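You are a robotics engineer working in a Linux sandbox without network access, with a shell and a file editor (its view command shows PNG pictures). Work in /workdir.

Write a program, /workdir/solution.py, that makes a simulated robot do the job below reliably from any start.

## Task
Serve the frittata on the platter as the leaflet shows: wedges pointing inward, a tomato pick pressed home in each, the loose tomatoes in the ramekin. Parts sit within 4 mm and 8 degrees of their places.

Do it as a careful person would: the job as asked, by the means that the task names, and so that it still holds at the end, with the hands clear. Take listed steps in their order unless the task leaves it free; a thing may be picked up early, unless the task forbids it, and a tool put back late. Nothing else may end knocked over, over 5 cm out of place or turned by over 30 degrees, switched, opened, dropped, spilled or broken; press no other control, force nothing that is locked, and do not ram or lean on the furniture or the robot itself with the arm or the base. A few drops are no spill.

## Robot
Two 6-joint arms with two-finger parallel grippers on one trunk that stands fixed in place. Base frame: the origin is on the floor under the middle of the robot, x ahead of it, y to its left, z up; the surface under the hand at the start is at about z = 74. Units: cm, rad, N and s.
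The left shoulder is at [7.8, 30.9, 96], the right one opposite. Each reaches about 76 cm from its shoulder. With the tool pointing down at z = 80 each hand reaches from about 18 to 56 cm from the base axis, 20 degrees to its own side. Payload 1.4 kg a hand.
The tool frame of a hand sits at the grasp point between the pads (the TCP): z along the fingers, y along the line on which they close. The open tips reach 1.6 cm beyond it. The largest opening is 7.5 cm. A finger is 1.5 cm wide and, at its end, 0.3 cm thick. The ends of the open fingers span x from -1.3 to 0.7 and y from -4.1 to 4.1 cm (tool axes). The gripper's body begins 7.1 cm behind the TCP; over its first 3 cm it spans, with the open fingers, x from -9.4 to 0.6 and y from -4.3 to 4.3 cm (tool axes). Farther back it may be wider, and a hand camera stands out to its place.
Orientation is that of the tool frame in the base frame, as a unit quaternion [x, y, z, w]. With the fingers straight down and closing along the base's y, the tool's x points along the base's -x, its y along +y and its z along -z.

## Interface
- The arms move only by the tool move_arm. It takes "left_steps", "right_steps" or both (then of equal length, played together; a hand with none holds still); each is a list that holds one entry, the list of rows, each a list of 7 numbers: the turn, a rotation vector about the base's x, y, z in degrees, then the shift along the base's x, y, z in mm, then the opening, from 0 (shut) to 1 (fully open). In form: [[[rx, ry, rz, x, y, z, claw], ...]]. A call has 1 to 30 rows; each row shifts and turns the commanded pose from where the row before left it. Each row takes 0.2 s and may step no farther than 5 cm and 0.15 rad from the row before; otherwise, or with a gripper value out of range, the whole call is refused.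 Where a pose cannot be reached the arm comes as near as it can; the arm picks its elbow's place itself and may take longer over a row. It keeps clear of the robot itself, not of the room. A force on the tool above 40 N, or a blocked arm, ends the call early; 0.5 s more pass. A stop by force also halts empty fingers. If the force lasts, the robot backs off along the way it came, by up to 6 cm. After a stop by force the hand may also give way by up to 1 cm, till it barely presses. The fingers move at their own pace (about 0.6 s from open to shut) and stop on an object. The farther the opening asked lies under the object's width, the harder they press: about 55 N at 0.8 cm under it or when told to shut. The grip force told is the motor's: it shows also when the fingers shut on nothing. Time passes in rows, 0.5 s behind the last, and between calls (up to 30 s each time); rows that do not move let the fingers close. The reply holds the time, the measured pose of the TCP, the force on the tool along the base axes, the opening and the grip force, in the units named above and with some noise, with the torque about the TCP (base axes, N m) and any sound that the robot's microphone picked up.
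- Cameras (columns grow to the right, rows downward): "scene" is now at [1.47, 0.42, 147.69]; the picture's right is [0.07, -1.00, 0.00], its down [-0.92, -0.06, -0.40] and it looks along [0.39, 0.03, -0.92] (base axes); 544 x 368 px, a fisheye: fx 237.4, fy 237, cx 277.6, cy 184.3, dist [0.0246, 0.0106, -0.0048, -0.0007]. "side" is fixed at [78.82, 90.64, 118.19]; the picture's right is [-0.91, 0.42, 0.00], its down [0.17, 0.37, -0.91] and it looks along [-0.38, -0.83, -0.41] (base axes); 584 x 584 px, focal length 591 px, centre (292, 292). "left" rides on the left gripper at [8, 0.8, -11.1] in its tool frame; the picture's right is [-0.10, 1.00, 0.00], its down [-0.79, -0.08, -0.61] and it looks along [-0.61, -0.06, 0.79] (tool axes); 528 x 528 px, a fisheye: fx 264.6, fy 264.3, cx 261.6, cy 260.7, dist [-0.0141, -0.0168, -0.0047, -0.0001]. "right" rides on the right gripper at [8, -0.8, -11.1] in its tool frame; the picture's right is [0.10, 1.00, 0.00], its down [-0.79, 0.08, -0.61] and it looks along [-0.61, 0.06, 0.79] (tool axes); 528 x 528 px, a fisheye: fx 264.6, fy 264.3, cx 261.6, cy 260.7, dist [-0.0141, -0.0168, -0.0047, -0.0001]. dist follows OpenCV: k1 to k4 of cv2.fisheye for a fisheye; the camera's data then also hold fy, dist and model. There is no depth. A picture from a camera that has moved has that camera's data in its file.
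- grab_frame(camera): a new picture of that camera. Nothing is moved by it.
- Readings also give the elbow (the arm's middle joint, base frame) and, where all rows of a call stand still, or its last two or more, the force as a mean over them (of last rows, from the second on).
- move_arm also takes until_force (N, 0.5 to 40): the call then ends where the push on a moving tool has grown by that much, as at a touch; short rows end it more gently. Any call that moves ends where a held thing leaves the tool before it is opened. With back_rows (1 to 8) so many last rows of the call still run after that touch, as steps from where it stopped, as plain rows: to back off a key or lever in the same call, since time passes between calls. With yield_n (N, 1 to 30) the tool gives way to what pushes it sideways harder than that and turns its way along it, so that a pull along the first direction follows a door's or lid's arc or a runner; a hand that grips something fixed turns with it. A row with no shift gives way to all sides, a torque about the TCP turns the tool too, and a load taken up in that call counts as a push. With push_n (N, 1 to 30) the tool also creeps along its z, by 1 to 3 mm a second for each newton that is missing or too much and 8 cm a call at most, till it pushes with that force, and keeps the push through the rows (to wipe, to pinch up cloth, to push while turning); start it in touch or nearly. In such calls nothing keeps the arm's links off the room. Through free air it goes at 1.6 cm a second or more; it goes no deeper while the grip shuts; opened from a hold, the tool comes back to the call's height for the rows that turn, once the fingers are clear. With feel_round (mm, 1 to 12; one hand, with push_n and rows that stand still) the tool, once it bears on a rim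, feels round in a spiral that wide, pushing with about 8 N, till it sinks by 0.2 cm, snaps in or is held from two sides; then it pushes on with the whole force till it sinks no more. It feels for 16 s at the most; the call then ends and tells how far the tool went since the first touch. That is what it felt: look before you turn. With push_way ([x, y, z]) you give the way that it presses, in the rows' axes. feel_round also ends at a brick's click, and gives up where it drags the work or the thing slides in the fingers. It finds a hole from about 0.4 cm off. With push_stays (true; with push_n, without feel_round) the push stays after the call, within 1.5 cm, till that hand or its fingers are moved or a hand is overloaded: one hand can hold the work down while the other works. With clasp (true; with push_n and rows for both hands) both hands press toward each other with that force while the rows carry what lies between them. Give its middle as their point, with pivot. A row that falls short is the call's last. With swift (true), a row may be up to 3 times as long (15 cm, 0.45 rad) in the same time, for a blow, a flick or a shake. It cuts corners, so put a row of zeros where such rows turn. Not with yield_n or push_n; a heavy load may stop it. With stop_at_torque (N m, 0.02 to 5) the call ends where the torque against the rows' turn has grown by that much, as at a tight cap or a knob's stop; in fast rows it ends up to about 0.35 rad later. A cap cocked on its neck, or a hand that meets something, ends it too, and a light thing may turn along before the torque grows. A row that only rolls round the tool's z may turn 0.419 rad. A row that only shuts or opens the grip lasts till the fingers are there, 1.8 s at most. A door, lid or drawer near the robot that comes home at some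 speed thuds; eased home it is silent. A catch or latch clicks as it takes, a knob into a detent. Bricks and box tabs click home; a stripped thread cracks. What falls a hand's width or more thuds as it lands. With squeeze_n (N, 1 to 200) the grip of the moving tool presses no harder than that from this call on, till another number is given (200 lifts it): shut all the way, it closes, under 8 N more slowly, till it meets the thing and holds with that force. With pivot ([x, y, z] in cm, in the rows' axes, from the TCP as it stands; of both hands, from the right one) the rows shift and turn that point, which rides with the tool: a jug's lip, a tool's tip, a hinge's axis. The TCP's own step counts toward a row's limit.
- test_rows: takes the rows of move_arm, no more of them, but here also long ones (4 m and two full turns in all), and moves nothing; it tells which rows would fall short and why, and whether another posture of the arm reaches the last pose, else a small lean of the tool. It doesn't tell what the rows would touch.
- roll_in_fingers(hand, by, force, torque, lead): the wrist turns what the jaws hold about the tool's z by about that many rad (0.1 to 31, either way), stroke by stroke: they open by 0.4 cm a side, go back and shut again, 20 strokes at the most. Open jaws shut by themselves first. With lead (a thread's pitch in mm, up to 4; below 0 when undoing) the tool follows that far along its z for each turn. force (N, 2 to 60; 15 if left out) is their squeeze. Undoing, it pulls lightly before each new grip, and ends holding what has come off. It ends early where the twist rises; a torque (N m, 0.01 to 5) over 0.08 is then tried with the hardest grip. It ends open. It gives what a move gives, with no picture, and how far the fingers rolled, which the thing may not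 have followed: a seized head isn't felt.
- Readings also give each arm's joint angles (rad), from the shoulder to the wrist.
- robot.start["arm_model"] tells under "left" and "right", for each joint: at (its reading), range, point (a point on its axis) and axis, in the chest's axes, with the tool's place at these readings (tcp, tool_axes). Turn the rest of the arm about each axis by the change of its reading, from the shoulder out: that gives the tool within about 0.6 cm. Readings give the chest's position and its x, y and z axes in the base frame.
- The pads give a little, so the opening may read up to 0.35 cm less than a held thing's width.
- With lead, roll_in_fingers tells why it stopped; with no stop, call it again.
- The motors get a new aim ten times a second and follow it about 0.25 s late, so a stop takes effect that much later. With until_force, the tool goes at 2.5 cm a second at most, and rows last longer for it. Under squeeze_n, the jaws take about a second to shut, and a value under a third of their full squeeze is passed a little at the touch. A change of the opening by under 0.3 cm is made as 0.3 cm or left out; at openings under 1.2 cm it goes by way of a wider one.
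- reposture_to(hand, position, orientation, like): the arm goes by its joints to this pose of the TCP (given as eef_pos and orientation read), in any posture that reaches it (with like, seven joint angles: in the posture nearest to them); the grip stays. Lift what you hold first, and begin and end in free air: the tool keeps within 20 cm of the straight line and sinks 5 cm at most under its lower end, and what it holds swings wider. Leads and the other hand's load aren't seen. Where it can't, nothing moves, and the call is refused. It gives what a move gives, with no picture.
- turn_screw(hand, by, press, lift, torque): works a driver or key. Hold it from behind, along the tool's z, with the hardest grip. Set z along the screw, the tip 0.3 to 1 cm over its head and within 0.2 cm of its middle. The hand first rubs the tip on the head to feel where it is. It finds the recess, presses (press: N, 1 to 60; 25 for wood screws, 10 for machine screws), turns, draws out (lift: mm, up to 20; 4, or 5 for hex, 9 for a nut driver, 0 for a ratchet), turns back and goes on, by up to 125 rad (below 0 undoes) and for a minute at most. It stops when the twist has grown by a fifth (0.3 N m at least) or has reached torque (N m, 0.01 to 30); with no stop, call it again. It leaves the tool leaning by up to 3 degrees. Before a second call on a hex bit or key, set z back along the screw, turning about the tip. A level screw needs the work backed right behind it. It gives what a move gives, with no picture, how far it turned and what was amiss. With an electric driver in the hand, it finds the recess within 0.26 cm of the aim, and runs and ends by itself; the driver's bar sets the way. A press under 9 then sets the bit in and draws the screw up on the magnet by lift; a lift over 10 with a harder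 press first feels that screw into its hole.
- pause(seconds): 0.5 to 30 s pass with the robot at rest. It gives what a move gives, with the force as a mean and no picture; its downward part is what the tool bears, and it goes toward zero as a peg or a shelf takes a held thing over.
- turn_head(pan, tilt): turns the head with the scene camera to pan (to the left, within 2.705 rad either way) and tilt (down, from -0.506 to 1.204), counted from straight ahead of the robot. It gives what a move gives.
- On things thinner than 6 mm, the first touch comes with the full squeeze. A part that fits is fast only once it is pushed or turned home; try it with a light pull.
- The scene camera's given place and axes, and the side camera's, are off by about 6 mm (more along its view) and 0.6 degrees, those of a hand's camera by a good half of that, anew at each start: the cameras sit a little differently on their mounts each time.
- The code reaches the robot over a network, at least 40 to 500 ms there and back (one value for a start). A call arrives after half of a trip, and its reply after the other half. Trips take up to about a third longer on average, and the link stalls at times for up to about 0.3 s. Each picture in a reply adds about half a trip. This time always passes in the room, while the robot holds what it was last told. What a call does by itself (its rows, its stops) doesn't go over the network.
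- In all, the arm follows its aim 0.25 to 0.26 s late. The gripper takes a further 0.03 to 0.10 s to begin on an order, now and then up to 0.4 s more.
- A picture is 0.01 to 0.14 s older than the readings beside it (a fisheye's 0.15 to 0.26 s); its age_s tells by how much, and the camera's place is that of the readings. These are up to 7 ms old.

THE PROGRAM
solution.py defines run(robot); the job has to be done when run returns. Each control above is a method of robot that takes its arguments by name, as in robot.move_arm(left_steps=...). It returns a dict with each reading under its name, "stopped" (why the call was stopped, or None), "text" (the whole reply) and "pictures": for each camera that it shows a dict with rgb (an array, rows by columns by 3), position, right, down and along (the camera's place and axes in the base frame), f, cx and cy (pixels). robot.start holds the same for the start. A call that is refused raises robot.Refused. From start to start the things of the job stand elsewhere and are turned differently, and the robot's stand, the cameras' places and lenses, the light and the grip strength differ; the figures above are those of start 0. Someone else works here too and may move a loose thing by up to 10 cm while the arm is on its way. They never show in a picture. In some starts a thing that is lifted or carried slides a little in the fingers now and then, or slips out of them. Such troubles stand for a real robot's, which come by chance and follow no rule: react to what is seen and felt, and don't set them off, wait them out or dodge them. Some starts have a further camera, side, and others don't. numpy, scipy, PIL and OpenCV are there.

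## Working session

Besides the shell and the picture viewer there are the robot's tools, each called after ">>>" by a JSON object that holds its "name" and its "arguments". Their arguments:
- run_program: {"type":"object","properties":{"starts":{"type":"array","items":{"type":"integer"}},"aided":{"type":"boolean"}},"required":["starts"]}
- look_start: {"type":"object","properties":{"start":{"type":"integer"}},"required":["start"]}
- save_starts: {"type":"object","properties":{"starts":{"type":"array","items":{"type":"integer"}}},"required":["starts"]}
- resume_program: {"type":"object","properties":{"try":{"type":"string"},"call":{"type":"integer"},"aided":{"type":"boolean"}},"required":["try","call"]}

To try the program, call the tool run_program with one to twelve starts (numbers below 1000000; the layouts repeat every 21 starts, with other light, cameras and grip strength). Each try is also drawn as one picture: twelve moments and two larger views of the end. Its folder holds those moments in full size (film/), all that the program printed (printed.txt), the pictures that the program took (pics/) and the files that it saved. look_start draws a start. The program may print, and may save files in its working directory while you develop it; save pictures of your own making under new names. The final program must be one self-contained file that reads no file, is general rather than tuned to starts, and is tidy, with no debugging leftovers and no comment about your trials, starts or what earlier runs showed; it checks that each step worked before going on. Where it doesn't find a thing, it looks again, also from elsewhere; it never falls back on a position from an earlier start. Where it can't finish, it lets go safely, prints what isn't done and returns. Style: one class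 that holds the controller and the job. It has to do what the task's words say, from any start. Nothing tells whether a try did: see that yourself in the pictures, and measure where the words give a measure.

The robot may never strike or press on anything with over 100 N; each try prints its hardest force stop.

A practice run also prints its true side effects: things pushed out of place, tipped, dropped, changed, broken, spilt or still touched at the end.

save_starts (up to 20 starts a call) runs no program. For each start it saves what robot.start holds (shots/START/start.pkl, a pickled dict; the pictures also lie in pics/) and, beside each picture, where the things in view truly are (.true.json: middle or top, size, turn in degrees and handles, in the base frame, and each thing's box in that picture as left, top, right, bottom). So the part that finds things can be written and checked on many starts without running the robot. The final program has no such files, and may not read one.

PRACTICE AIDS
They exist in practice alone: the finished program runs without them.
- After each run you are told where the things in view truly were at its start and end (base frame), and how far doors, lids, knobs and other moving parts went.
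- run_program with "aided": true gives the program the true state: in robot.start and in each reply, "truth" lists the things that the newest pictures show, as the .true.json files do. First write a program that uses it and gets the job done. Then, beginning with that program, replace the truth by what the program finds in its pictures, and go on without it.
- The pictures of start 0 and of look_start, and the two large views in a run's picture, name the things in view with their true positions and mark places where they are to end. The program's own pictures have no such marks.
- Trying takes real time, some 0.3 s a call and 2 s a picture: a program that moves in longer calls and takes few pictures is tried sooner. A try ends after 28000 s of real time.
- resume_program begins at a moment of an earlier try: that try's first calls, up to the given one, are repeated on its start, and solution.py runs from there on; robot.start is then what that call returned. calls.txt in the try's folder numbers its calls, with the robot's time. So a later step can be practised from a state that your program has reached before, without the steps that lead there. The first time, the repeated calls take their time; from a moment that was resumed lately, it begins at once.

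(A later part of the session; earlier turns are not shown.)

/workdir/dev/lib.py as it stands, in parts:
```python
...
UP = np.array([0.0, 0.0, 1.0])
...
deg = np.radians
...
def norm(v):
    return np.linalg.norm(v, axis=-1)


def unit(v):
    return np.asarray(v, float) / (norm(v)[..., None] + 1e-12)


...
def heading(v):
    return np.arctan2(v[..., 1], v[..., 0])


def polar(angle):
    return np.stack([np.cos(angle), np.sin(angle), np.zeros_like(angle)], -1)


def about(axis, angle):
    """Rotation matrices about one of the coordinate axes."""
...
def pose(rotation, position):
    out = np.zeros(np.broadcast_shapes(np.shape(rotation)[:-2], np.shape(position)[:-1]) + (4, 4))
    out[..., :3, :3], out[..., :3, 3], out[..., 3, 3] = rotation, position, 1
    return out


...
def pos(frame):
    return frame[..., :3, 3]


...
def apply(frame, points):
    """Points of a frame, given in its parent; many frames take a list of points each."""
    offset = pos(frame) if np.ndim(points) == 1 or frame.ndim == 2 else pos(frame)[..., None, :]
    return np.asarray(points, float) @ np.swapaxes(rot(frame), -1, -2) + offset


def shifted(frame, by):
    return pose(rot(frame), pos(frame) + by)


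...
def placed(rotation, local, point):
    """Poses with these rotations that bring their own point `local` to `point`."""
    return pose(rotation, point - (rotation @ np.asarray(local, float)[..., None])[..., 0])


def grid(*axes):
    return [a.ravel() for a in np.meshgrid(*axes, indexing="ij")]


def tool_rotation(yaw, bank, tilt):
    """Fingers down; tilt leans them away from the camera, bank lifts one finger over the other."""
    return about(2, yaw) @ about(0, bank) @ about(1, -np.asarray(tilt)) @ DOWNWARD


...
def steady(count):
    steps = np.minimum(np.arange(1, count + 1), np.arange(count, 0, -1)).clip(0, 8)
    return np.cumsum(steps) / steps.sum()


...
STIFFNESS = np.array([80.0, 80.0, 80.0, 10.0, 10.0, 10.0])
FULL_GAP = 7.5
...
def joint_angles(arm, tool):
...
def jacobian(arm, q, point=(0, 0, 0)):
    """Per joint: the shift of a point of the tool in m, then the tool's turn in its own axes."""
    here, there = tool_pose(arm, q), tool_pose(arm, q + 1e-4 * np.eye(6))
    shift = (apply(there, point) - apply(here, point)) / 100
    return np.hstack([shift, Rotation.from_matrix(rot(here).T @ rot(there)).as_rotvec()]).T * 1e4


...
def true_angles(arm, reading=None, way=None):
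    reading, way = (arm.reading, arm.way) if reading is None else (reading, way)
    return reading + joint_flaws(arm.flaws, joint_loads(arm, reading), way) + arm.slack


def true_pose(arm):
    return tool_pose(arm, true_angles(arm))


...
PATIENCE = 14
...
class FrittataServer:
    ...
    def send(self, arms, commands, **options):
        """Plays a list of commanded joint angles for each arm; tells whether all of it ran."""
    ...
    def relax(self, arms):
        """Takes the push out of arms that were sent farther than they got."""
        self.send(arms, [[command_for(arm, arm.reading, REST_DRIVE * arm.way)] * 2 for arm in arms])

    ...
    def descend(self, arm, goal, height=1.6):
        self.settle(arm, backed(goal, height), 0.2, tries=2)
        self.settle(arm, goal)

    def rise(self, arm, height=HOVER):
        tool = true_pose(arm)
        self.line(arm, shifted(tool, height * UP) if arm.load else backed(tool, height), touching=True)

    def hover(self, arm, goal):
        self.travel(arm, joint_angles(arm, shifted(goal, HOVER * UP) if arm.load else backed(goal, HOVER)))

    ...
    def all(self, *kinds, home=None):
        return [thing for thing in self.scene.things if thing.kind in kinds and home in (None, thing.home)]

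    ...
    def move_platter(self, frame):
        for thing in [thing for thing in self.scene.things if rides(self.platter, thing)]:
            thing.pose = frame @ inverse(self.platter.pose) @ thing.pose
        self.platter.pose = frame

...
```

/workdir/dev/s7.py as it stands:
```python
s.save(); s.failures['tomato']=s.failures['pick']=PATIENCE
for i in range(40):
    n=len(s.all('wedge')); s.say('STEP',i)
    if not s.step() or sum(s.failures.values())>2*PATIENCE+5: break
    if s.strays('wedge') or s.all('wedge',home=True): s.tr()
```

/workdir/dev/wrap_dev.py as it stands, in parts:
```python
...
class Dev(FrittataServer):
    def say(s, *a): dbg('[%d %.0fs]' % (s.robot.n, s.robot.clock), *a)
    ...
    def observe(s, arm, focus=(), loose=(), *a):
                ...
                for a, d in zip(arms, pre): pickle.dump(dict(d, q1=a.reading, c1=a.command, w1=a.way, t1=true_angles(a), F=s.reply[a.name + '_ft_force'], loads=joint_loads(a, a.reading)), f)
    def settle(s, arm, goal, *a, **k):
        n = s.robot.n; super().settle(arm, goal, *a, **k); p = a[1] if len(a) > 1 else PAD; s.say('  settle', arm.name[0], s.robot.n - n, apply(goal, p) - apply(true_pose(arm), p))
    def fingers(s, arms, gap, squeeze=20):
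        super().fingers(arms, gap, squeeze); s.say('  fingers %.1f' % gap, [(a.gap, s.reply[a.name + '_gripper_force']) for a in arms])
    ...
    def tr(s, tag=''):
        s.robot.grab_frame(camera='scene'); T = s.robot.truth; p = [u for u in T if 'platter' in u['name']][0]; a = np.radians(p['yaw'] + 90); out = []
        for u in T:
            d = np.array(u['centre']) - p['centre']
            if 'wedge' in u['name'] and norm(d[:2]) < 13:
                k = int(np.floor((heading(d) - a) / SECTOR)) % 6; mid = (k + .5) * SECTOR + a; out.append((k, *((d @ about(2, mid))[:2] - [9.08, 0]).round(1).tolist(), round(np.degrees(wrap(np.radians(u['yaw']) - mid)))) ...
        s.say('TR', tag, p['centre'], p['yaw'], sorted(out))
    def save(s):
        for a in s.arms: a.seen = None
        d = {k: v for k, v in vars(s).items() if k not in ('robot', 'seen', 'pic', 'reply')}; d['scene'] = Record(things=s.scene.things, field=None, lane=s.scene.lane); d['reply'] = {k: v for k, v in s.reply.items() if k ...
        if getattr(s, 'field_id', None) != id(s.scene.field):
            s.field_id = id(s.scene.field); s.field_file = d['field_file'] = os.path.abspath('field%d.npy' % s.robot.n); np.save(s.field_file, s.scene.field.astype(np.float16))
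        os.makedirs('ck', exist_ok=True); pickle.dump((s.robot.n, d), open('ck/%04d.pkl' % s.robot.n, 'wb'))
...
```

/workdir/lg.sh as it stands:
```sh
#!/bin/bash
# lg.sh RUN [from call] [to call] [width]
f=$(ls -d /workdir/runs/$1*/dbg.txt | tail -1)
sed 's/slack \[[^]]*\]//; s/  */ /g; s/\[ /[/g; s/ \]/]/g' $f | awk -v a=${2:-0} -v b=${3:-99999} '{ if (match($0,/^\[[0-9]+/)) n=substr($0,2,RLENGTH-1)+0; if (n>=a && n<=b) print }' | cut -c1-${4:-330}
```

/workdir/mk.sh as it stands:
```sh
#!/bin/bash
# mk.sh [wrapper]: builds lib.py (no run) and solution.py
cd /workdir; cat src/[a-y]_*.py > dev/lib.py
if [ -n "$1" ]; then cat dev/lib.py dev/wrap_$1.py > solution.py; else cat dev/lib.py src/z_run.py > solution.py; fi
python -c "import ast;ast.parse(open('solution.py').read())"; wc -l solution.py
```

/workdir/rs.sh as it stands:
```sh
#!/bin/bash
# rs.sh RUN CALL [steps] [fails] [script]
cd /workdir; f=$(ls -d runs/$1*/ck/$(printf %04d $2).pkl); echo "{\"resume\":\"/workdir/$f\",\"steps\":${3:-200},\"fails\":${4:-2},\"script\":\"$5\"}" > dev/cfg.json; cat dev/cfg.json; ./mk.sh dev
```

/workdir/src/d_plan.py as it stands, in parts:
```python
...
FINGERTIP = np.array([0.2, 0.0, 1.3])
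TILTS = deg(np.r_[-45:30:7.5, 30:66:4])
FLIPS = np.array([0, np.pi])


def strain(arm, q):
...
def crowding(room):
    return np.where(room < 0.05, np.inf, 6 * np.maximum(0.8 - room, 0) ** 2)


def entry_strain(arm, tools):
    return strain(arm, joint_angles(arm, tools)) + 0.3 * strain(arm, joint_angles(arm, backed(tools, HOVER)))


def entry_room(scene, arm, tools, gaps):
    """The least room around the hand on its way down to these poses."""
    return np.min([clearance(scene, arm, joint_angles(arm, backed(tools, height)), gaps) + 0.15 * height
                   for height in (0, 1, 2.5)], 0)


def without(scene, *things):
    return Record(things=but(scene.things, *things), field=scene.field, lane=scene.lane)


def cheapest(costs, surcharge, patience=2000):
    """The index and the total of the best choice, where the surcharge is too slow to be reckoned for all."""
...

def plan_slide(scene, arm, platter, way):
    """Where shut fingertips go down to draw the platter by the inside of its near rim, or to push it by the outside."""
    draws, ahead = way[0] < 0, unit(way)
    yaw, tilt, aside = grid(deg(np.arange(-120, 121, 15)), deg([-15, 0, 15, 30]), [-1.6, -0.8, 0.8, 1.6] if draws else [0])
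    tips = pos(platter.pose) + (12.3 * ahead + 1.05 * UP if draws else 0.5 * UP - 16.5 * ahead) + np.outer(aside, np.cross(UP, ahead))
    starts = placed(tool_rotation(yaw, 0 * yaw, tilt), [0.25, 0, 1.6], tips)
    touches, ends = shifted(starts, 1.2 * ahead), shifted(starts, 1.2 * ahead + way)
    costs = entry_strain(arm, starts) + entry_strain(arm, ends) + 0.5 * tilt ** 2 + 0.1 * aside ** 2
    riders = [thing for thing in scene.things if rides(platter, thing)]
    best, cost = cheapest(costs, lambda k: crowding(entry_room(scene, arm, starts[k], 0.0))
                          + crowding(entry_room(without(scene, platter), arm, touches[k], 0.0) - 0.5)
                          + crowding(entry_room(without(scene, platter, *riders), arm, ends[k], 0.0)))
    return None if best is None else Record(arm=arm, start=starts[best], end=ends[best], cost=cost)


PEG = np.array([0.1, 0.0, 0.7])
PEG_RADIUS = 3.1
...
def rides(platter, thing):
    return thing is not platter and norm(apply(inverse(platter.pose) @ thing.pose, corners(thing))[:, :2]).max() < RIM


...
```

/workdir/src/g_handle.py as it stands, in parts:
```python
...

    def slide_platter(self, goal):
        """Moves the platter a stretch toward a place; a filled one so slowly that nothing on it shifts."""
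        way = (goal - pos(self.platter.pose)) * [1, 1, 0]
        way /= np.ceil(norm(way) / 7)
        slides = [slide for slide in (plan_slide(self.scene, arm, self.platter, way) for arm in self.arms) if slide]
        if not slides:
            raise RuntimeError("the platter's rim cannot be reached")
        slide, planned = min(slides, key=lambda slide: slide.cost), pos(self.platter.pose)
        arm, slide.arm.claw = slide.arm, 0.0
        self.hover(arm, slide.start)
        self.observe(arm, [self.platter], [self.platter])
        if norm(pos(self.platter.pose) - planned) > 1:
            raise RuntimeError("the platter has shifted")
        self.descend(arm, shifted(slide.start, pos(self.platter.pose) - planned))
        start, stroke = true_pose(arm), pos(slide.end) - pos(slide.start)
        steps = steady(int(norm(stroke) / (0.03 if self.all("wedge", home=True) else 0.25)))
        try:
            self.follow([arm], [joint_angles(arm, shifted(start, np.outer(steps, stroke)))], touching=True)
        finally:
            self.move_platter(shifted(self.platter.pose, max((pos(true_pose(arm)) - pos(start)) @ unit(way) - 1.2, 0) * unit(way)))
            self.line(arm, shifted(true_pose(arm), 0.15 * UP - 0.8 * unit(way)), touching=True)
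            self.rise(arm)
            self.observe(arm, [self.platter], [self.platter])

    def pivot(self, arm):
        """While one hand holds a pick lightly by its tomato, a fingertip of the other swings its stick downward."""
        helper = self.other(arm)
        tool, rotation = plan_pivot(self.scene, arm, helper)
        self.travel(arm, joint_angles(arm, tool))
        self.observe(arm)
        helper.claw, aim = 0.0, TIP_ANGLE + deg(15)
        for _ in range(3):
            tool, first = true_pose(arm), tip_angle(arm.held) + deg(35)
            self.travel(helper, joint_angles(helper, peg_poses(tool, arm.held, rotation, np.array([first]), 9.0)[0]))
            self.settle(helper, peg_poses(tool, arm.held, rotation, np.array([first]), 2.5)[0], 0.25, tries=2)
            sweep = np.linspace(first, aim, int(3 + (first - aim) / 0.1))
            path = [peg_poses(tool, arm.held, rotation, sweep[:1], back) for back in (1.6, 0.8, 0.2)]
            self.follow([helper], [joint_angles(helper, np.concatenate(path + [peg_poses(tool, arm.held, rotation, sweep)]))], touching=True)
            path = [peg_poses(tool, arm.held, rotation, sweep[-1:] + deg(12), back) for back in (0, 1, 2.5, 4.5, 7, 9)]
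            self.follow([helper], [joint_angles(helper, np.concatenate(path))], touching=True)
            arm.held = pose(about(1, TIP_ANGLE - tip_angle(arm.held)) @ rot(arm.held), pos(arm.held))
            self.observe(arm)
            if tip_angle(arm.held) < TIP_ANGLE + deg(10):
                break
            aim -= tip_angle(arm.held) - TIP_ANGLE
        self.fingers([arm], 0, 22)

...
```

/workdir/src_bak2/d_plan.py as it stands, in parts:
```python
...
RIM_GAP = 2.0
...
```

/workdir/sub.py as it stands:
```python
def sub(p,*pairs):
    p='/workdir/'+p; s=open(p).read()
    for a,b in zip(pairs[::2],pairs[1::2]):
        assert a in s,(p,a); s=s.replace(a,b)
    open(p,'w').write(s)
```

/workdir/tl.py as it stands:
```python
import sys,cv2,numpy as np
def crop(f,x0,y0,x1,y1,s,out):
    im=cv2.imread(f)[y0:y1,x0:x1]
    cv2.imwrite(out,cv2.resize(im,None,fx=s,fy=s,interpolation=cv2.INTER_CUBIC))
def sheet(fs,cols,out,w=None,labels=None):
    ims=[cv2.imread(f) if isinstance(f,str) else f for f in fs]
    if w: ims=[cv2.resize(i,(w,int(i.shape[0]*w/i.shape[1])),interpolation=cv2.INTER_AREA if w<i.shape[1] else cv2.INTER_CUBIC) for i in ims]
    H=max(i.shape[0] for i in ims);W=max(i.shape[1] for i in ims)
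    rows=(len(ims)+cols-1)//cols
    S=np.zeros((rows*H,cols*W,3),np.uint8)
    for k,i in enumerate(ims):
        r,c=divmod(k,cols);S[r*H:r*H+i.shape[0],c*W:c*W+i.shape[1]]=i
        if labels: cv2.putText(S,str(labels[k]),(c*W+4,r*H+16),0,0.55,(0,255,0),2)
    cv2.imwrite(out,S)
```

```bash
cd /workdir && cp -r src src_bak3 && python - <<'EOF'
import re
from sub import sub
s=open('src/d_plan.py').read()
a=s.index('def plan_slide'); b=s.index('PEG = np.array')
s=s[:a]+'''def plan_slide(scene, arm, platter, way):
    """The best pinch on the near rim with which a hand can draw or push the platter along a way."""
    off, flip, lean, tilt = grid(deg(np.arange(-12, 13, 3)), FLIPS, deg([10, 20, 30]), deg(np.arange(-40, 41, 10)))
    around = heading(-np.sign(way[0]) * way) + off
    seats = pose(about(2, around - np.pi / 2) @ about(0, -lean), pos(platter.pose) + 14.12 * polar(around) + 1.03 * UP)
    tools = seats @ placed(tool_rotation(flip, 0 * flip, tilt), FINGERTIP, np.zeros(3))
    costs = entry_strain(arm, tools) + entry_strain(arm, shifted(tools, way)) + 3 * (lean - 0.45) ** 2 + tilt ** 2 + 20 * off ** 2
    around_it = without(scene, platter, *(thing for thing in scene.things if rides(platter, thing)))
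    best, cost = cheapest(costs, lambda k: crowding(0.15 + np.minimum(entry_room(scene, arm, tools[k], RIM_GAP),
                                                                      entry_room(around_it, arm, shifted(tools[k], way), RIM_GAP))))
    return None if best is None else Record(arm=arm, tool=tools[best], cost=cost)


'''+s[b:]
s=s.replace("FLIPS = np.array([0, np.pi])\n","FLIPS = np.array([0, np.pi])\nRIM_GAP = 2.0\n")
open('src/d_plan.py','w').write(s)
s=open('src/g_handle.py').read()
a=s.index('    def slide_platter'); b=s.index('    def pivot')
s=s[:a]+'''    def slide_platter(self, goal):
        """Pinches the rim and moves the platter to a place; a filled one so slowly that nothing on it shifts."""
        way, planned = (goal - pos(self.platter.pose)) * [1, 1, 0], pos(self.platter.pose)
        pinches = [pinch for pinch in (plan_slide(self.scene, arm, self.platter, way) for arm in self.arms) if pinch]
        if not pinches:
            raise RuntimeError("the platter's rim cannot be reached")
        pinch = min(pinches, key=lambda pinch: pinch.cost)
        arm, pinch.arm.claw = pinch.arm, RIM_GAP / FULL_GAP
        self.hover(arm, pinch.tool)
        self.observe(arm, [self.platter], [self.platter])
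        if norm(pos(self.platter.pose) - planned) > 1:
            raise RuntimeError("the platter has shifted")
        self.descend(arm, shifted(pinch.tool, pos(self.platter.pose) - planned))
        self.fingers([arm], 0, 30)
        start, stride = true_pose(arm), 0.8 if self.all("wedge", home=True) else 2.5
        try:
            for _ in range(int(norm(way) / stride) + 6):
                if not 0.15 < arm.gap < 1.4:
                    raise RuntimeError("the hand is not on the rim")
                gone = (apply(true_pose(arm), FINGERTIP) - apply(start, FINGERTIP)) @ unit(way)
                if gone > norm(way) - 0.4:
                    break
                # Steps are added to the command, so that the soft joints keep the load that they have taken up.
                step = joint_angles(arm, shifted(start, min(gone + stride, norm(way)) * unit(way))) - true_angles(arm)
                self.send([arm], [arm.command + np.outer(steady(20), step)])
        finally:
            self.move_platter(shifted(self.platter.pose, (apply(true_pose(arm), FINGERTIP) - apply(start, FINGERTIP)) * [1, 1, 0]))
            self.relax([arm])
            self.fingers([arm], RIM_GAP)
            self.rise(arm)
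            self.observe(arm, [self.platter], [self.platter])

'''+s[b:]
open('src/g_handle.py','w').write(s)
sub('dev/wrap_dev.py',"    def settle(s, arm, goal","""    def send(s, arms, commands, **k):
        r = super().send(arms, commands, **k)
        if getattr(s, 'verbose', 0):
            a = arms[0]; J = jacobian(a, a.reading, FINGERTIP); dq = a.command - a.reading
            s.say('   send', a.name[0], apply(true_pose(a), FINGERTIP), 'dq', dq * 1e3, 'F', np.linalg.lstsq(J[:3].T, dq * STIFFNESS, rcond=None)[0], s.reply[a.name + '_ft_force'], a.gap)
        return r
    def settle(s, arm, goal""")
open('dev/s9.py','w').write('''s.verbose=1
s.failures['tomato']=s.failures['pick']=PATIENCE
for i in range(5):
    s.save(); s.say('STEP',i); s.step(); s.tr()
    if abs(s.platter.pose[0,3]-s.scene.lane[-1,0])<2: break
''')
EOF
./rs.sh 026_start8 48 200 5 /workdir/dev/s9.py
```

```text
{"resume":"/workdir/runs/026_start8/ck/0048.pkl","steps":200,"fails":5,"script":"/workdir/dev/s9.py"}
2070 solution.py
```

>>> {"name": "resume_program", "arguments": {"try": "026_start8", "call": 48, "aided": true}}

```text
start 8: the program ran to its end; ended at 212 s after 35 calls; force stops 0; side effects: none; picture: runs/028_start8/film.png
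truly, at the start (base frame, cm): serving platter middle [56.5, 1.0, 74.8], turned -90.0 degrees; salad ramekin middle [64.9, -22.4, 75.7], turned -86.0 degrees; salad tomato middle [39.2, -34.0, 75.2], turned 94.0 degrees; salad tomato middle [39.2, -44.2, 75.2], turned 157.0 degrees; salad tomato middle [67.8, -33.1, 75.2], turned -81.0 degrees; salad tomato middle [51.1, -45.5, 75.2], turned 84.0 degrees; frittata wedge middle [48.0, 38.1, 76.5], turned 9.0 degrees; frittata wedge middle [49.3, 30.2, 76.5], turned 9.0 degrees; frittata wedge middle [36.4, 25.4, 75.3], turned 8.0 degrees; frittata wedge middle [61.9, 45.6, 75.7], turned -172.0 degrees; frittata wedge middle [66.2, 37.0, 76.5], turned -152.0 degrees; frittata wedge middle [64.1, 25.8, 76.5], turned -44.0 degrees; tomato pick middle [47.6, -26.8, 75.2], turned -47.0 degrees; tomato pick middle [54.7, -38.4, 75.2], turned -2.0 degrees; tomato pick middle [32.6, -36.8, 75.2], turned -25.0 degrees; tomato pick middle [31.4, -5.6, 75.2], turned -14.0 degrees
truly, at the end (base frame, cm): serving platter middle [48.4, 0.5, 74.8], turned -90.0 degrees; salad ramekin middle [64.9, -22.4, 75.7], turned -86.0 degrees; salad tomato middle [39.2, -34.0, 75.2], turned 94.0 degrees; salad tomato middle [39.2, -44.2, 75.2], turned 157.0 degrees; salad tomato middle [67.8, -33.1, 75.2], turned -81.0 degrees; salad tomato middle [51.1, -45.5, 75.2], turned 84.0 degrees; frittata wedge middle [48.0, 38.1, 76.5], turned 9.0 degrees; frittata wedge middle [49.3, 30.2, 76.5], turned 9.0 degrees; frittata wedge middle [36.4, 25.4, 75.3], turned 8.0 degrees; frittata wedge middle [61.9, 45.6, 75.7], turned -172.0 degrees; frittata wedge middle [66.2, 37.0, 76.5], turned -152.0 degrees; frittata wedge middle [64.1, 25.8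, 76.5], turned -44.0 degrees; tomato pick middle [47.6, -26.8, 75.2], turned -47.0 degrees; tomato pick middle [54.7, -38.4, 75.2], turned -2.0 degrees; tomato pick middle [32.6, -36.8, 75.2], turned -25.0 degrees; tomato pick middle [26.9, 7.2, 75.2], turned 54.0 degrees
calls 83 [0, 0, 0] 0 real 86
```

```bash
cd /workdir && ./lg.sh 028_start8 60 99 260 | grep -v "release\|STEP"
```

```text
[60 152s] send r [26.77 7.68 75.63] dq [0.44 -5.47 -13.23 1.5 3.04 2.82] F [0.66 1.39 0.87] [0.6, -1.4, -0.8] 2.24
[61 154s] send r [26.88 7.89 75.56] dq [2.5 -3.6 -9.8 5.07 1.31 4.84] F [0.17 1.12 0.62] [-0.5, -0.4, 0.0] 2.24
[61 154s] settle r 2 [0.09 -0.02 0.18]
[62 157s] send r [26.83 7.85 75.07] dq [1.17 -3.7 -12.22 4.13 2.89 0.56] F [0.49 1.32 0.58] [2.7, 4.8, -0.4] 2.24
[62 157s] settle r 0 [0.14 0.02 -0.03]
[63 158s] send r [26.82 7.81 75.07] dq [1.4 -5.07 -10.13 0.78 3.61 3.02] F [0.34 1.13 0.8] [0.5, 1.3, -0.5] 4.08
[63 158s] fingers 4.0 [(4.08, 0.1)]
[64 161s] send r [26.81 7.77 79.63] dq [2.32 -3.78 -7.02 1.93 1.76 -0.81] F [0.04 0.85 0.72] [-1.7, -0.9, -0.2] 4.08
[65 161s] obs r | pick [26.92 7.86 75.19] 166.0 d[-3.88 0.85 0.62 0.05 -0.12 0.01] m0.97/63 true [26.9, 7.2, 75.2] 54.0/97
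[66 161s] TR [56.5, 1.0, 74.8] -90.0 []
[66 161s] SLIDE_PLATTER
[66 161s] PARK
[67 168s] send r [28.83 -29.26 95.78] dq [0.62 -2.54 -3.1 -1. 7.62 -0.16] F [0.19 0.28 0.96] [1.1, 0.8, 0.8] 4.08
[68 174s] send l [40.15 -0.8 79.02] dq [-2.78 0.18 -7.85 -0.97 0.08 -1.03] F [0.59 -1.1 -0.21] [2.4, -2.7, -0.1] 1.96
[69 174s] obs l | platter [56.5 1.23 73.98] 0.0 d[-0.08 0. 0.13 -0.11 -0.07 -0.03] m0.86/115 true [56.5, 1.0, 74.8] -90.0/0
[70 177s] send l [41.92 -0.35 76.38] dq [2.63 -4.7 -3. -0.51 -0.57 1.38] F [0.37 0.14 0.75] [1.0, -2.5, -0.7] 1.96
[70 177s] settle l 1 [-0.06 0.05 0.01]
[71 179s] send l [42.53 -0.43 75.05] dq [2.91 -5.81 -0.18 -4.01 -3.67 -0.35] F [0.03 0.44 1.] [0.9, -2.2, -0.3] 1.96
[71 179s] settle l 1 [-0.06 0.01 -0.04]
[72 182s] send l [42.5 -0.44 75.03] dq [2.84 -5.02 -1.87 -2.02 -2.66 -6.01] F [0.28 0.25 0.8] [2.4, -6.0, -0.6] 0.24
[73 182s] send l [42.5 -0.44 75.03] dq [2.84 -5.02 -1.87 -2.02 -2.66 -6.01] F [0.28 0.25 0.8] [2.9, -5.4, 0.0] 0.24
[73 182s] fingers 0.0 [(0.24, 31.8)]
[74 187s] send l [42.19 -0.7 75.04] dq [-25.63 -24.54 15.44 56.44 -23.53 34.82] F [-8.46 1.28 6.71] [9.6, -7.6, -0.8] 0.2
[75 192s] send l [40.32 -0.83 75.02] dq [-28.9 -29.41 10.3 91.33 -45.24 40.58] F [-9.12 1.02 7.94] [10.1, -5.2, 0.1] 0.24
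[76 197s] send l [37.81 -1.01 75.07] dq [-25.65 -31.18 11.77 91.04 -56.17 28.37] F [-8.84 1.54 8.4] [9.5, -6.0, -0.7] 0.24
[77 201s] send l [35.41 -1.11 75.09] dq [-29.07 -32.51 17.26 79.72 -58.37 25.02] F [-9.84 1.89 9.02] [8.7, -7.0, -0.7] 0.24
[78 206s] send l [33.93 -1.18 75.11] dq [-29.15 -31.58 18.01 66.24 -62.93 21.78] F [-9.68 1.82 8.75] [8.3, -4.7, -0.2] 0.24
[79 207s] send l [34.15 -1.15 75.1] dq [-0.48 -6.27 -2.43 4.26 -5.52 -1.09] F [-0.28 -0.02 1.26] [2.7, -3.2, 0.2] 0.24
[80 208s] send l [34.15 -1.16 75.1] dq [-0.23 -5.38 -4.56 7.2 -6.58 -2.38] F [0.01 -0.25 1.] [1.7, -3.2, -1.5] 2.04
[80 208s] fingers 2.0 [(2.04, 0.1)]
[81 211s] send l [31.58 -1.45 78.91] dq [-1.22 0.06 -14.9 4.89 -1.15 -0.92] F [1.19 -1.81 -0.32] [1.1, 1.7, -0.2] 2.04
[82 211s] obs l | platter [48.4 0.71 73.99] 0.1 d[0. 0.01 0.12 0.48 0.21 0.01] m1.00/113 true [48.4, 0.5, 74.8] -90.0/0
[83 211s] TR [48.4, 0.5, 74.8] -90.0 []
```

```bash
cd /workdir && ./rs.sh 026_start8 48 200 5 /workdir/dev/s7.py
```

```text
{"resume":"/workdir/runs/026_start8/ck/0048.pkl","steps":200,"fails":5,"script":"/workdir/dev/s7.py"}
2070 solution.py
```

>>> {"name": "resume_program", "arguments": {"try": "026_start8", "call": 48, "aided": true}}

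```text
start 8: the program ran to its end; ended at 947 s after 368 calls; force stops 0; side effects: fp wedge0 is still touched; picture: runs/029_start8/film.png
truly, at the start (base frame, cm): serving platter middle [56.5, 1.0, 74.8], turned -90.0 degrees; salad ramekin middle [64.9, -22.4, 75.7], turned -86.0 degrees; salad tomato middle [39.2, -34.0, 75.2], turned 94.0 degrees; salad tomato middle [39.2, -44.2, 75.2], turned 157.0 degrees; salad tomato middle [67.8, -33.1, 75.2], turned -81.0 degrees; salad tomato middle [51.1, -45.5, 75.2], turned 84.0 degrees; frittata wedge middle [48.0, 38.1, 76.5], turned 9.0 degrees; frittata wedge middle [49.3, 30.2, 76.5], turned 9.0 degrees; frittata wedge middle [36.4, 25.4, 75.3], turned 8.0 degrees; frittata wedge middle [61.9, 45.6, 75.7], turned -172.0 degrees; frittata wedge middle [66.2, 37.0, 76.5], turned -152.0 degrees; frittata wedge middle [64.1, 25.8, 76.5], turned -44.0 degrees; tomato pick middle [47.6, -26.8, 75.2], turned -47.0 degrees; tomato pick middle [54.7, -38.4, 75.2], turned -2.0 degrees; tomato pick middle [32.6, -36.8, 75.2], turned -25.0 degrees; tomato pick middle [31.4, -5.6, 75.2], turned -14.0 degrees
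truly, at the end (base frame, cm): serving platter middle [48.5, 0.5, 74.8], turned -90.0 degrees; salad ramekin middle [48.4, 0.5, 76.5], turned -35.0 degrees; salad tomato middle [39.2, -34.0, 75.2], turned 94.0 degrees; salad tomato middle [39.2, -44.2, 75.2], turned 157.0 degrees; salad tomato middle [51.1, -45.5, 75.2], turned 84.0 degrees; frittata wedge middle [56.5, 4.6, 76.1], turned 35.0 degrees; frittata wedge middle [56.0, -3.8, 76.1], turned -30.0 degrees; frittata wedge middle [33.1, 47.5, 75.3], turned 105.0 degrees; frittata wedge middle [61.9, 45.6, 75.7], turned -172.0 degrees; frittata wedge middle [66.2, 37.0, 76.5], turned -152.0 degrees; frittata wedge middle [48.3, -8.7, 76.1], turned -89.0 degrees; tomato pick middle [47.6, -26.8, 75.2], turned -47.0 degrees; tomato pick middle [54.7, -38.4, 75.2], turned -2.0 degrees; tomato pick middle [32.6, -36.8, 75.2], turned -25.0 degrees; tomato pick middle [27.1, 7.6, 75.2], turned 59.0 degrees; tomato pick middle [39.0, -20.2, 75.2], turned -158.0 degrees
trying again: stopped in row 16 (left hand): the held thing left the tool; the commanded pose is now the measured one
trying again: the wedge has shifted
trying again: the wedge has shifted
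trying again: the wedge is not where it was
trying again: the wedge cannot be set down as it is held
trying again: the wedge is not where it was
calls 416 [1, 0, 2] 0 real 763
```

```bash
cd /workdir && ./lg.sh 029_start8 83 9999 260 | grep -v "release\|STEP\|settle\|obs"
```

```text
[87 225s] fingers 0.0 [(0.4, 22.3)]
[89 228s] SET_DOWN
[89 228s] PARK
[99 254s] fingers 2.2 [(2.2, 0.1)]
[101 257s] TAKE left wedge [36.52 25.81 75.28] gap 5.9 cost 0.5 ybt [8. 0. 38.] at [0.77 0. -0.1]
[107 272s] fingers 0.0 [(3.76, 2.4)]
[109 275s] SET_DOWN
[109 275s] PARK
[118 299s] fingers 5.6 [(5.56, 0.1)]
[121 302s] TR [48.5, 0.5, 74.8] -90.0 [(5, -0.4, 0.2, -4)]
[121 302s] TAKE left wedge [56.39 -2.92 76.08] gap 5.9 cost 2.1 ybt [-41. -0. 38.] at [0.84 0. 0.3]
[127 316s] fingers 0.0 [(3.76, 6.5)]
[129 320s] SET_DOWN
[138 342s] fingers 5.6 [(5.56, 0.1)]
[141 344s] TR [48.5, 0.5, 74.8] -90.0 [(5, 0.2, -0.3, 6)]
[141 344s] TAKE left wedge [55.98 -3.87 76.47] gap 5.9 cost 3.5 ybt [-24. -0. 38.] at [0.77 -0. -0.1]
[150 366s] fingers 0.0 [(3.32, 3.3)]
[152 369s] SET_DOWN
[161 390s] fingers 5.1 [(5.12, 0.0)]
[164 392s] TR [48.5, 0.5, 74.8] -90.0 [(5, 2.3, -0.8, 1)]
[164 392s] TAKE left wedge [58.88 -5.82 76.5] gap 5.5 cost 6.0 ybt [-30. 0. 42.] at [0.09 -0. 0.3]
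[170 405s] fingers 0.0 [(3.72, 4.5)]
[172 408s] SET_DOWN
 TEXT 173 stopped in row 16 (left hand): the held thing left the tool; the commanded pose is now the measured one
[173 413s] PRINT trying again: stopped in row 16 (left hand): the held thing left the tool; the commanded pose is now the measured one
[173 413s] RECOVER
[174 414s] fingers 3.5 [(3.52, 0.1)]
[174 414s] SEEK
[174 414s] PARK
[182 437s] TAKE left wedge [56.77 -3.89 75.98] gap 5.9 cost 0.7 ybt [-27. 1. 38.] at [0.84 0. 0.3]
[182 437s] PARK
[190 463s] fingers 0.0 [(4.08, 2.7)]
[192 466s] SET_DOWN
[201 487s] fingers 5.9 [(5.88, 0.0)]
[204 490s] TR [48.5, 0.5, 74.8] -90.0 [(5, -0.2, 0.3, 2)]
[204 490s] TAKE left wedge [56.47 -3.33 76.07] gap 5.9 cost 2.1 ybt [-28. 0. 38.] at [0.84 0. 0.3]
[210 502s] fingers 0.0 [(4.0, 1.8)]
[212 505s] SET_DOWN
[220 524s] fingers 5.8 [(5.8, 0.0)]
[223 526s] TR [48.5, 0.5, 74.8] -90.0 [(5, 0.2, -0.7, 0)]
[223 526s] TAKE left wedge [55.41 -4.04 76.47] gap 5.9 cost 3.5 ybt [-30. -0. 38.] at [0.77 0. -0.1]
[230 542s] fingers 0.0 [(3.2, 3.8)]
[232 545s] SET_DOWN
[241 566s] fingers 5.0 [(5.0, 0.0)]
[244 569s] TR [48.5, 0.5, 74.8] -90.0 [(5, 2.5, -0.2, 6)]
[244 569s] TAKE left wedge [59.83 -5.64 75.74] gap 4.6 cost 9.1 ybt [-24. -3. 41.] at [-0.04 0. 0.3]
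[250 583s] fingers 0.0 [(3.68, 4.2)]
[252 586s] SET_DOWN
[262 608s] fingers 5.5 [(5.44, 0.2)]
[265 611s] TR [48.5, 0.5, 74.8] -90.0 [(5, -0.4, -0.2, -1)]
[265 611s] TAKE left wedge [56.32 -3.74 76.5] gap 5.9 cost 6.5 ybt [-31. 0. 38.] at [0.77 -0. -0.1]
[267 615s] PRINT trying again: the wedge has shifted
[268 615s] TR [48.5, 0.5, 74.8] -90.0 [(5, -0.4, -0.2, -1)]
[268 615s] RECOVER
[268 615s] TAKE left wedge [55.6 -2.58 76.49] gap 5.9 cost 8.0 ybt [-40. -0. 38.] at [0.77 0. -0.1]
[270 618s] PRINT trying again: the wedge has shifted
[271 618s] TR [48.5, 0.5, 74.8] -90.0 [(5, -0.4, -0.2, -1)]
[271 618s] RECOVER
[271 618s] TAKE left wedge [54.48 -2.41 76.49] gap 5.9 cost 9.5 ybt [-33. 0. 38.] at [0.77 0. -0.1]
[273 622s] PRINT trying again: the wedge is not where it was
[273 622s] RECOVER
[273 622s] SEEK
[273 622s] PARK
[281 646s] TAKE left wedge [56.13 -3.54 77.47] gap 5.5 cost 4.2 ybt [-31. -1. 33.] at [0.09 0. 0.3]
[281 646s] PARK
[291 678s] fingers 0.0 [(3.28, 6.2)]
[293 681s] SET_DOWN
[293 681s] PRINT trying again: the wedge cannot be set down as it is held
[293 681s] RECOVER
[293 681s] LAY_ASIDE
[293 681s] SET_DOWN
[304 715s] fingers 5.1 [(5.04, 0.0)]
[306 718s] TAKE left wedge [49.36 30.65 76.56] gap 5.9 cost 0.5 ybt [9. -0. 38.] at [0.84 -0. 0.3]
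[313 736s] fingers 0.0 [(3.68, 5.4)]
[315 740s] SET_DOWN
[323 759s] fingers 5.5 [(5.44, 0.1)]
[326 762s] TR [48.5, 0.5, 74.8] -90.0 [(5, -0.4, 0.0, 0)]
[326 762s] TAKE left wedge [64.28 26.2 76.49] gap 5.9 cost 0.5 ybt [-44. -0. 42.] at [0.89 -0. 0.3]
[333 779s] fingers 0.0 [(3.76, 1.7)]
[335 782s] SET_DOWN
[343 800s] fingers 5.6 [(5.52, 0.1)]
[346 802s] TR [48.5, 0.5, 74.8] -90.0 [(4, 0.1, -0.2, 1), (5, -0.4, 0.0, 0)]
[346 802s] TAKE left wedge [48.18 38.53 76.5] gap 5.9 cost 0.7 ybt [9. 0. 38.] at [0.84 -0. 0.3]
[353 822s] fingers 0.0 [(3.76, 2.3)]
[355 825s] SET_DOWN
[366 852s] fingers 5.5 [(5.52, 0.1)]
[369 855s] TR [48.5, 0.5, 74.8] -90.0 [(0, -0.1, -0.1, 1), (4, 0.1, -0.2, 1), (5, -0.4, 0.0, 0)]
[369 855s] TAKE left wedge [56.6 5.43 76.07] gap 5.9 cost 2.4 ybt [30. 0. 38.] at [0.84 0. 0.3]
[376 870s] fingers 0.0 [(4.0, 6.5)]
[378 874s] SET_DOWN
[384 886s] fingers 5.8 [(5.8, 0.0)]
[387 889s] TR [48.5, 0.5, 74.8] -90.0 [(0, -0.0, 0.4, -4), (4, 0.1, -0.2, 1), (5, -0.4, 0.0, 0)]
[387 889s] TAKE left wedge [56.36 5.83 76.07] gap 5.9 cost 3.7 ybt [25. 0. 38.] at [0.84 0. 0.3]
[394 904s] fingers 0.0 [(3.96, 2.9)]
[396 907s] SET_DOWN
[405 928s] fingers 5.7 [(5.72, 0.1)]
[408 931s] TR [48.5, 0.5, 74.8] -90.0 [(0, -0.1, -0.3, 6), (4, 0.1, -0.2, 1), (5, -0.4, 0.0, 0)]
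[408 931s] TAKE left wedge [56.13 4.56 76.46] gap 5.9 cost 5.7 ybt [24. -0. 38.] at [0.77 0. -0.1]
[415 947s] fingers 0.0 [(3.68, 3.2)]
[416 947s] PRINT trying again: the wedge is not where it was
```

```bash
cd /workdir && ./lg.sh 029_start8 101 165 330 | grep -v "STEP"
```

```text
[101 257s] obs r | platter [48.49 0.68 74.] 0.2 d[0.01 -0.01 0.04 0.06 -0.02 0.] m0.94/79 true [48.5, 0.5, 74.8] -90.0/0 | ramekin [48.42 0.47 74.79] 50.6 d[0.19 0.47 0. -0.08 -0.15 0.] m0.75/60 true [48.4, 0.5, 76.5] -36.0/0
[101 257s] TAKE left wedge [36.52 25.81 75.28] gap 5.9 cost 0.5 ybt [8. 0. 38.] at [0.77 0. -0.1]
[103 263s] obs l | wedge [36.49 25.82 75.3] 7.7 d[-0.03 0.04 0.05 -0.03 0.01 0.02] m0.94/104 true [36.4, 25.4, 75.3] 8.0/0
[104 266s] settle l 1 [-0.07 -0.09 -0.12]
[105 269s] settle l 1 [0.02 -0.07 -0.06]
[107 272s] fingers 0.0 [(3.76, 2.4)]
[108 272s] obs l | wedge [36.58 25.89 75.3] 8.0 d[0.01 -0.03 0.33 0.09 0.07 -0.] m0.95/57 true [36.4, 25.5, 75.3] 8.0/0
[109 275s] SET_DOWN
[109 275s] release [56.36 -3.84 76.1] -29.8 gap 5.6 cost 1.4
[109 275s] PARK
[113 289s] obs l | platter [48.39 0.79 74.] 1.0 d[0.01 0.01 0.81 -0.09 0.11 -0.] m0.89/46 true [48.5, 0.5, 74.8] -90.0/0 | HELD [0.6 0.05 0.56] d[-0.84 -0.27 0.52 -0.03 -0.01 0.06] m1.00/58 b38 true [56.0, -3.8, 80.0] -30.0/1
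[113 289s] release [56.33 -3.62 76.09] -29.0 gap 5.6 cost 0.3
[115 292s] obs l | platter [48.31 0.83 74.] 1.2 d[-0.01 0. 0.18 -0.08 0.04 -0.] m0.92/39 true [48.5, 0.5, 74.8] -90.0/0 | HELD [0.43 -0.02 0.58] d[-5.42 13.25 0.75 -0.17 -0.07 0.02] m0.40/63 b51 true [56.2, -3.7, 77.6] -29.0/10
[116 295s] settle l 1 [-0.05 0.03 -0.14]
[117 298s] settle l 0 [0.12 -0.06 0.12]
[118 299s] fingers 5.6 [(5.56, 0.1)]
[120 302s] obs l | platter [48.28 0.85 74.] 1.2 d[-0. -0.01 -0. -0.03 0.02 0.] m0.90/40 true [48.5, 0.5, 74.8] -90.0/0 | wedge [56.39 -2.92 76.08] -41.4 d[-0.21 -0.26 -12.53 0.25 0.57 0.21] m0.88/51 true [56.1, -3.7, 76.1] -34.0/0
[121 302s] TR [48.5, 0.5, 74.8] -90.0 [(5, -0.4, 0.2, -4)]
[121 302s] TAKE left wedge [56.39 -2.92 76.08] gap 5.9 cost 2.1 ybt [-41. -0. 38.] at [0.84 0. 0.3]
[123 306s] obs l | wedge [56.15 -3.34 76.07] -34.2 d[0.01 0.05 7.15 -0.25 -0.42 -0.01] m0.84/79 true [56.1, -3.7, 76.1] -34.0/0
[124 310s] settle l 1 [-0.16 0.03 -0.13]
[125 312s] settle l 1 [-0. -0.01 0.16]
[127 316s] fingers 0.0 [(3.76, 6.5)]
[128 316s] obs l | wedge [56.48 -2.9 76.1] -39.7 d[-0.02 -0.09 -5.5 0.33 0.44 0.03] m0.44/36 true [56.0, -3.9, 76.1] -35.0/0
[129 320s] SET_DOWN
[129 320s] release [56.23 -3.53 76.1] -28.8 gap 5.6 cost 0.2
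[131 322s] obs l | platter [48.22 0.87 74.] 1.2 d[-0. 0.01 0.08 -0.06 0.02 -0.] m0.90/39 true [48.5, 0.5, 74.8] -90.0/0 | HELD [0.83 0.35 0.47] d[13.69 0.19 -6.53 0.03 -0.2 -0.02] m0.34/62 b39 true [55.6, -4.5, 77.7] -24.0/19
[133 328s] settle l 2 [0.2 -0.22 0.04]
[137 339s] settle l 3 [-0.18 0.18 -0.58]
[138 342s] fingers 5.6 [(5.56, 0.1)]
[140 344s] obs l | platter [48.26 0.85 74.] 1.2 d[-0.01 -0.02 -0.03 0.03 -0.03 0.] m0.95/43 true [48.5, 0.5, 74.8] -90.0/0 | wedge [55.98 -3.87 76.47] -24.4 d[-0.12 0.58 5.02 -0.39 -0.19 -0.1] m0.58/81 true [56.4, -4.4, 76.1] -24.0/0
[141 344s] TR [48.5, 0.5, 74.8] -90.0 [(5, 0.2, -0.3, 6)]
[141 344s] TAKE left wedge [55.98 -3.87 76.47] gap 5.9 cost 3.5 ybt [-24. -0. 38.] at [0.77 -0. -0.1]
[143 348s] obs l | wedge [55.53 -3.87 76.47] -22.2 d[0.01 -0.03 2.28 -0.45 0.01 0.01] m0.65/77 true [56.4, -4.4, 76.1] -24.0/0
[144 351s] settle l 1 [-0.06 -0.09 0.17]
[148 362s] settle l 4 [-0.04 0.12 -0.27]
[150 366s] fingers 0.0 [(3.32, 3.3)]
[151 366s] obs l | wedge [55.02 -2.68 76.5] -28.5 d[-0.02 -0.05 -6.28 -0.5 1.19 0.03] m0.58/26 true [56.3, -4.6, 76.1] -25.0/0
[152 369s] SET_DOWN
[152 369s] release [56.21 -3.53 76.1] -28.8 gap 5.1 cost 0.4
[154 371s] obs l | platter [48.2 0.85 74.] 1.2 d[0. 0.02 0. -0.06 0.01 -0.] m0.95/39 true [48.5, 0.5, 74.8] -90.0/0 | HELD [1.53 1.03 -0.08] d[-2.25 -0.98 -2.89 -0.01 0.05 -0.01] m0.30/88 b37 true [57.4, -5.5, 76.8] -25.0/2
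[156 377s] settle l 2 [-0.13 -0.02 -0.42]
[160 388s] settle l 3 [-0.61 0.31 -0.64]
[161 390s] fingers 5.1 [(5.12, 0.0)]
[163 392s] obs l | platter [48.18 0.88 74.] 1.3 d[0. -0.01 0.08 -0.02 0.03 0.] m0.91/44 true [48.5, 0.5, 74.8] -90.0/0 | wedge [58.88 -5.82 76.5] -30.4 d[0.99 1.33 -1.51 2.11 -1.99 -0.13] m0.77/98 true [58.0, -5.9, 76.6] -29.0/7
[164 392s] TR [48.5, 0.5, 74.8] -90.0 [(5, 2.3, -0.8, 1)]
[164 392s] TAKE left wedge [58.88 -5.82 76.5] gap 5.5 cost 6.0 ybt [-30. 0. 42.] at [0.09 -0. 0.3]
```

```bash
cd /workdir && cat ov.py; ls runs/029_start8/ov | head -40; python ov.py 029_start8 103 108 111 113 120 122
```

```text
import sys,glob,cv2
from tl import sheet
run=sorted(glob.glob('runs/%s*'%sys.argv[1]))[-1]; o=dict(x.split('=') for x in sys.argv[2:] if '=' in x); ns=[int(x) for x in sys.argv[2:] if '=' not in x]
fs=[f for n in ns for f in glob.glob(run+'/ov/%04d_*'%n)]; x0,y0,x1,y1=eval(o.get('c','(100,40,700,640)'))
sheet([cv2.imread(f)[y0:y1,x0:x1] for f in fs],int(o.get('n',3)),'v/a.png',w=int(o.get('w',500)),labels=[f.split('/')[-1][:-4] for f in fs])
0050_r.jpg
0056_r.jpg
0059_r.jpg
0065_r.jpg
0068_l.jpg
0081_l.jpg
0083_r.jpg
0088_r.jpg
0092_r.jpg
0094_r.jpg
0101_r.jpg
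0103_l.jpg
0108_l.jpg
0113_l.jpg
0115_l.jpg
0120_l.jpg
0123_l.jpg
0128_l.jpg
0131_l.jpg
0140_l.jpg
0143_l.jpg
0151_l.jpg
0154_l.jpg
0163_l.jpg
0166_l.jpg
0171_l.jpg
0185_l.jpg
0191_l.jpg
0194_l.jpg
0203_l.jpg
0206_l.jpg
0211_l.jpg
0214_l.jpg
0222_l.jpg
0225_l.jpg
0231_l.jpg
0234_l.jpg
0243_l.jpg
0246_l.jpg
0251_l.jpg
```

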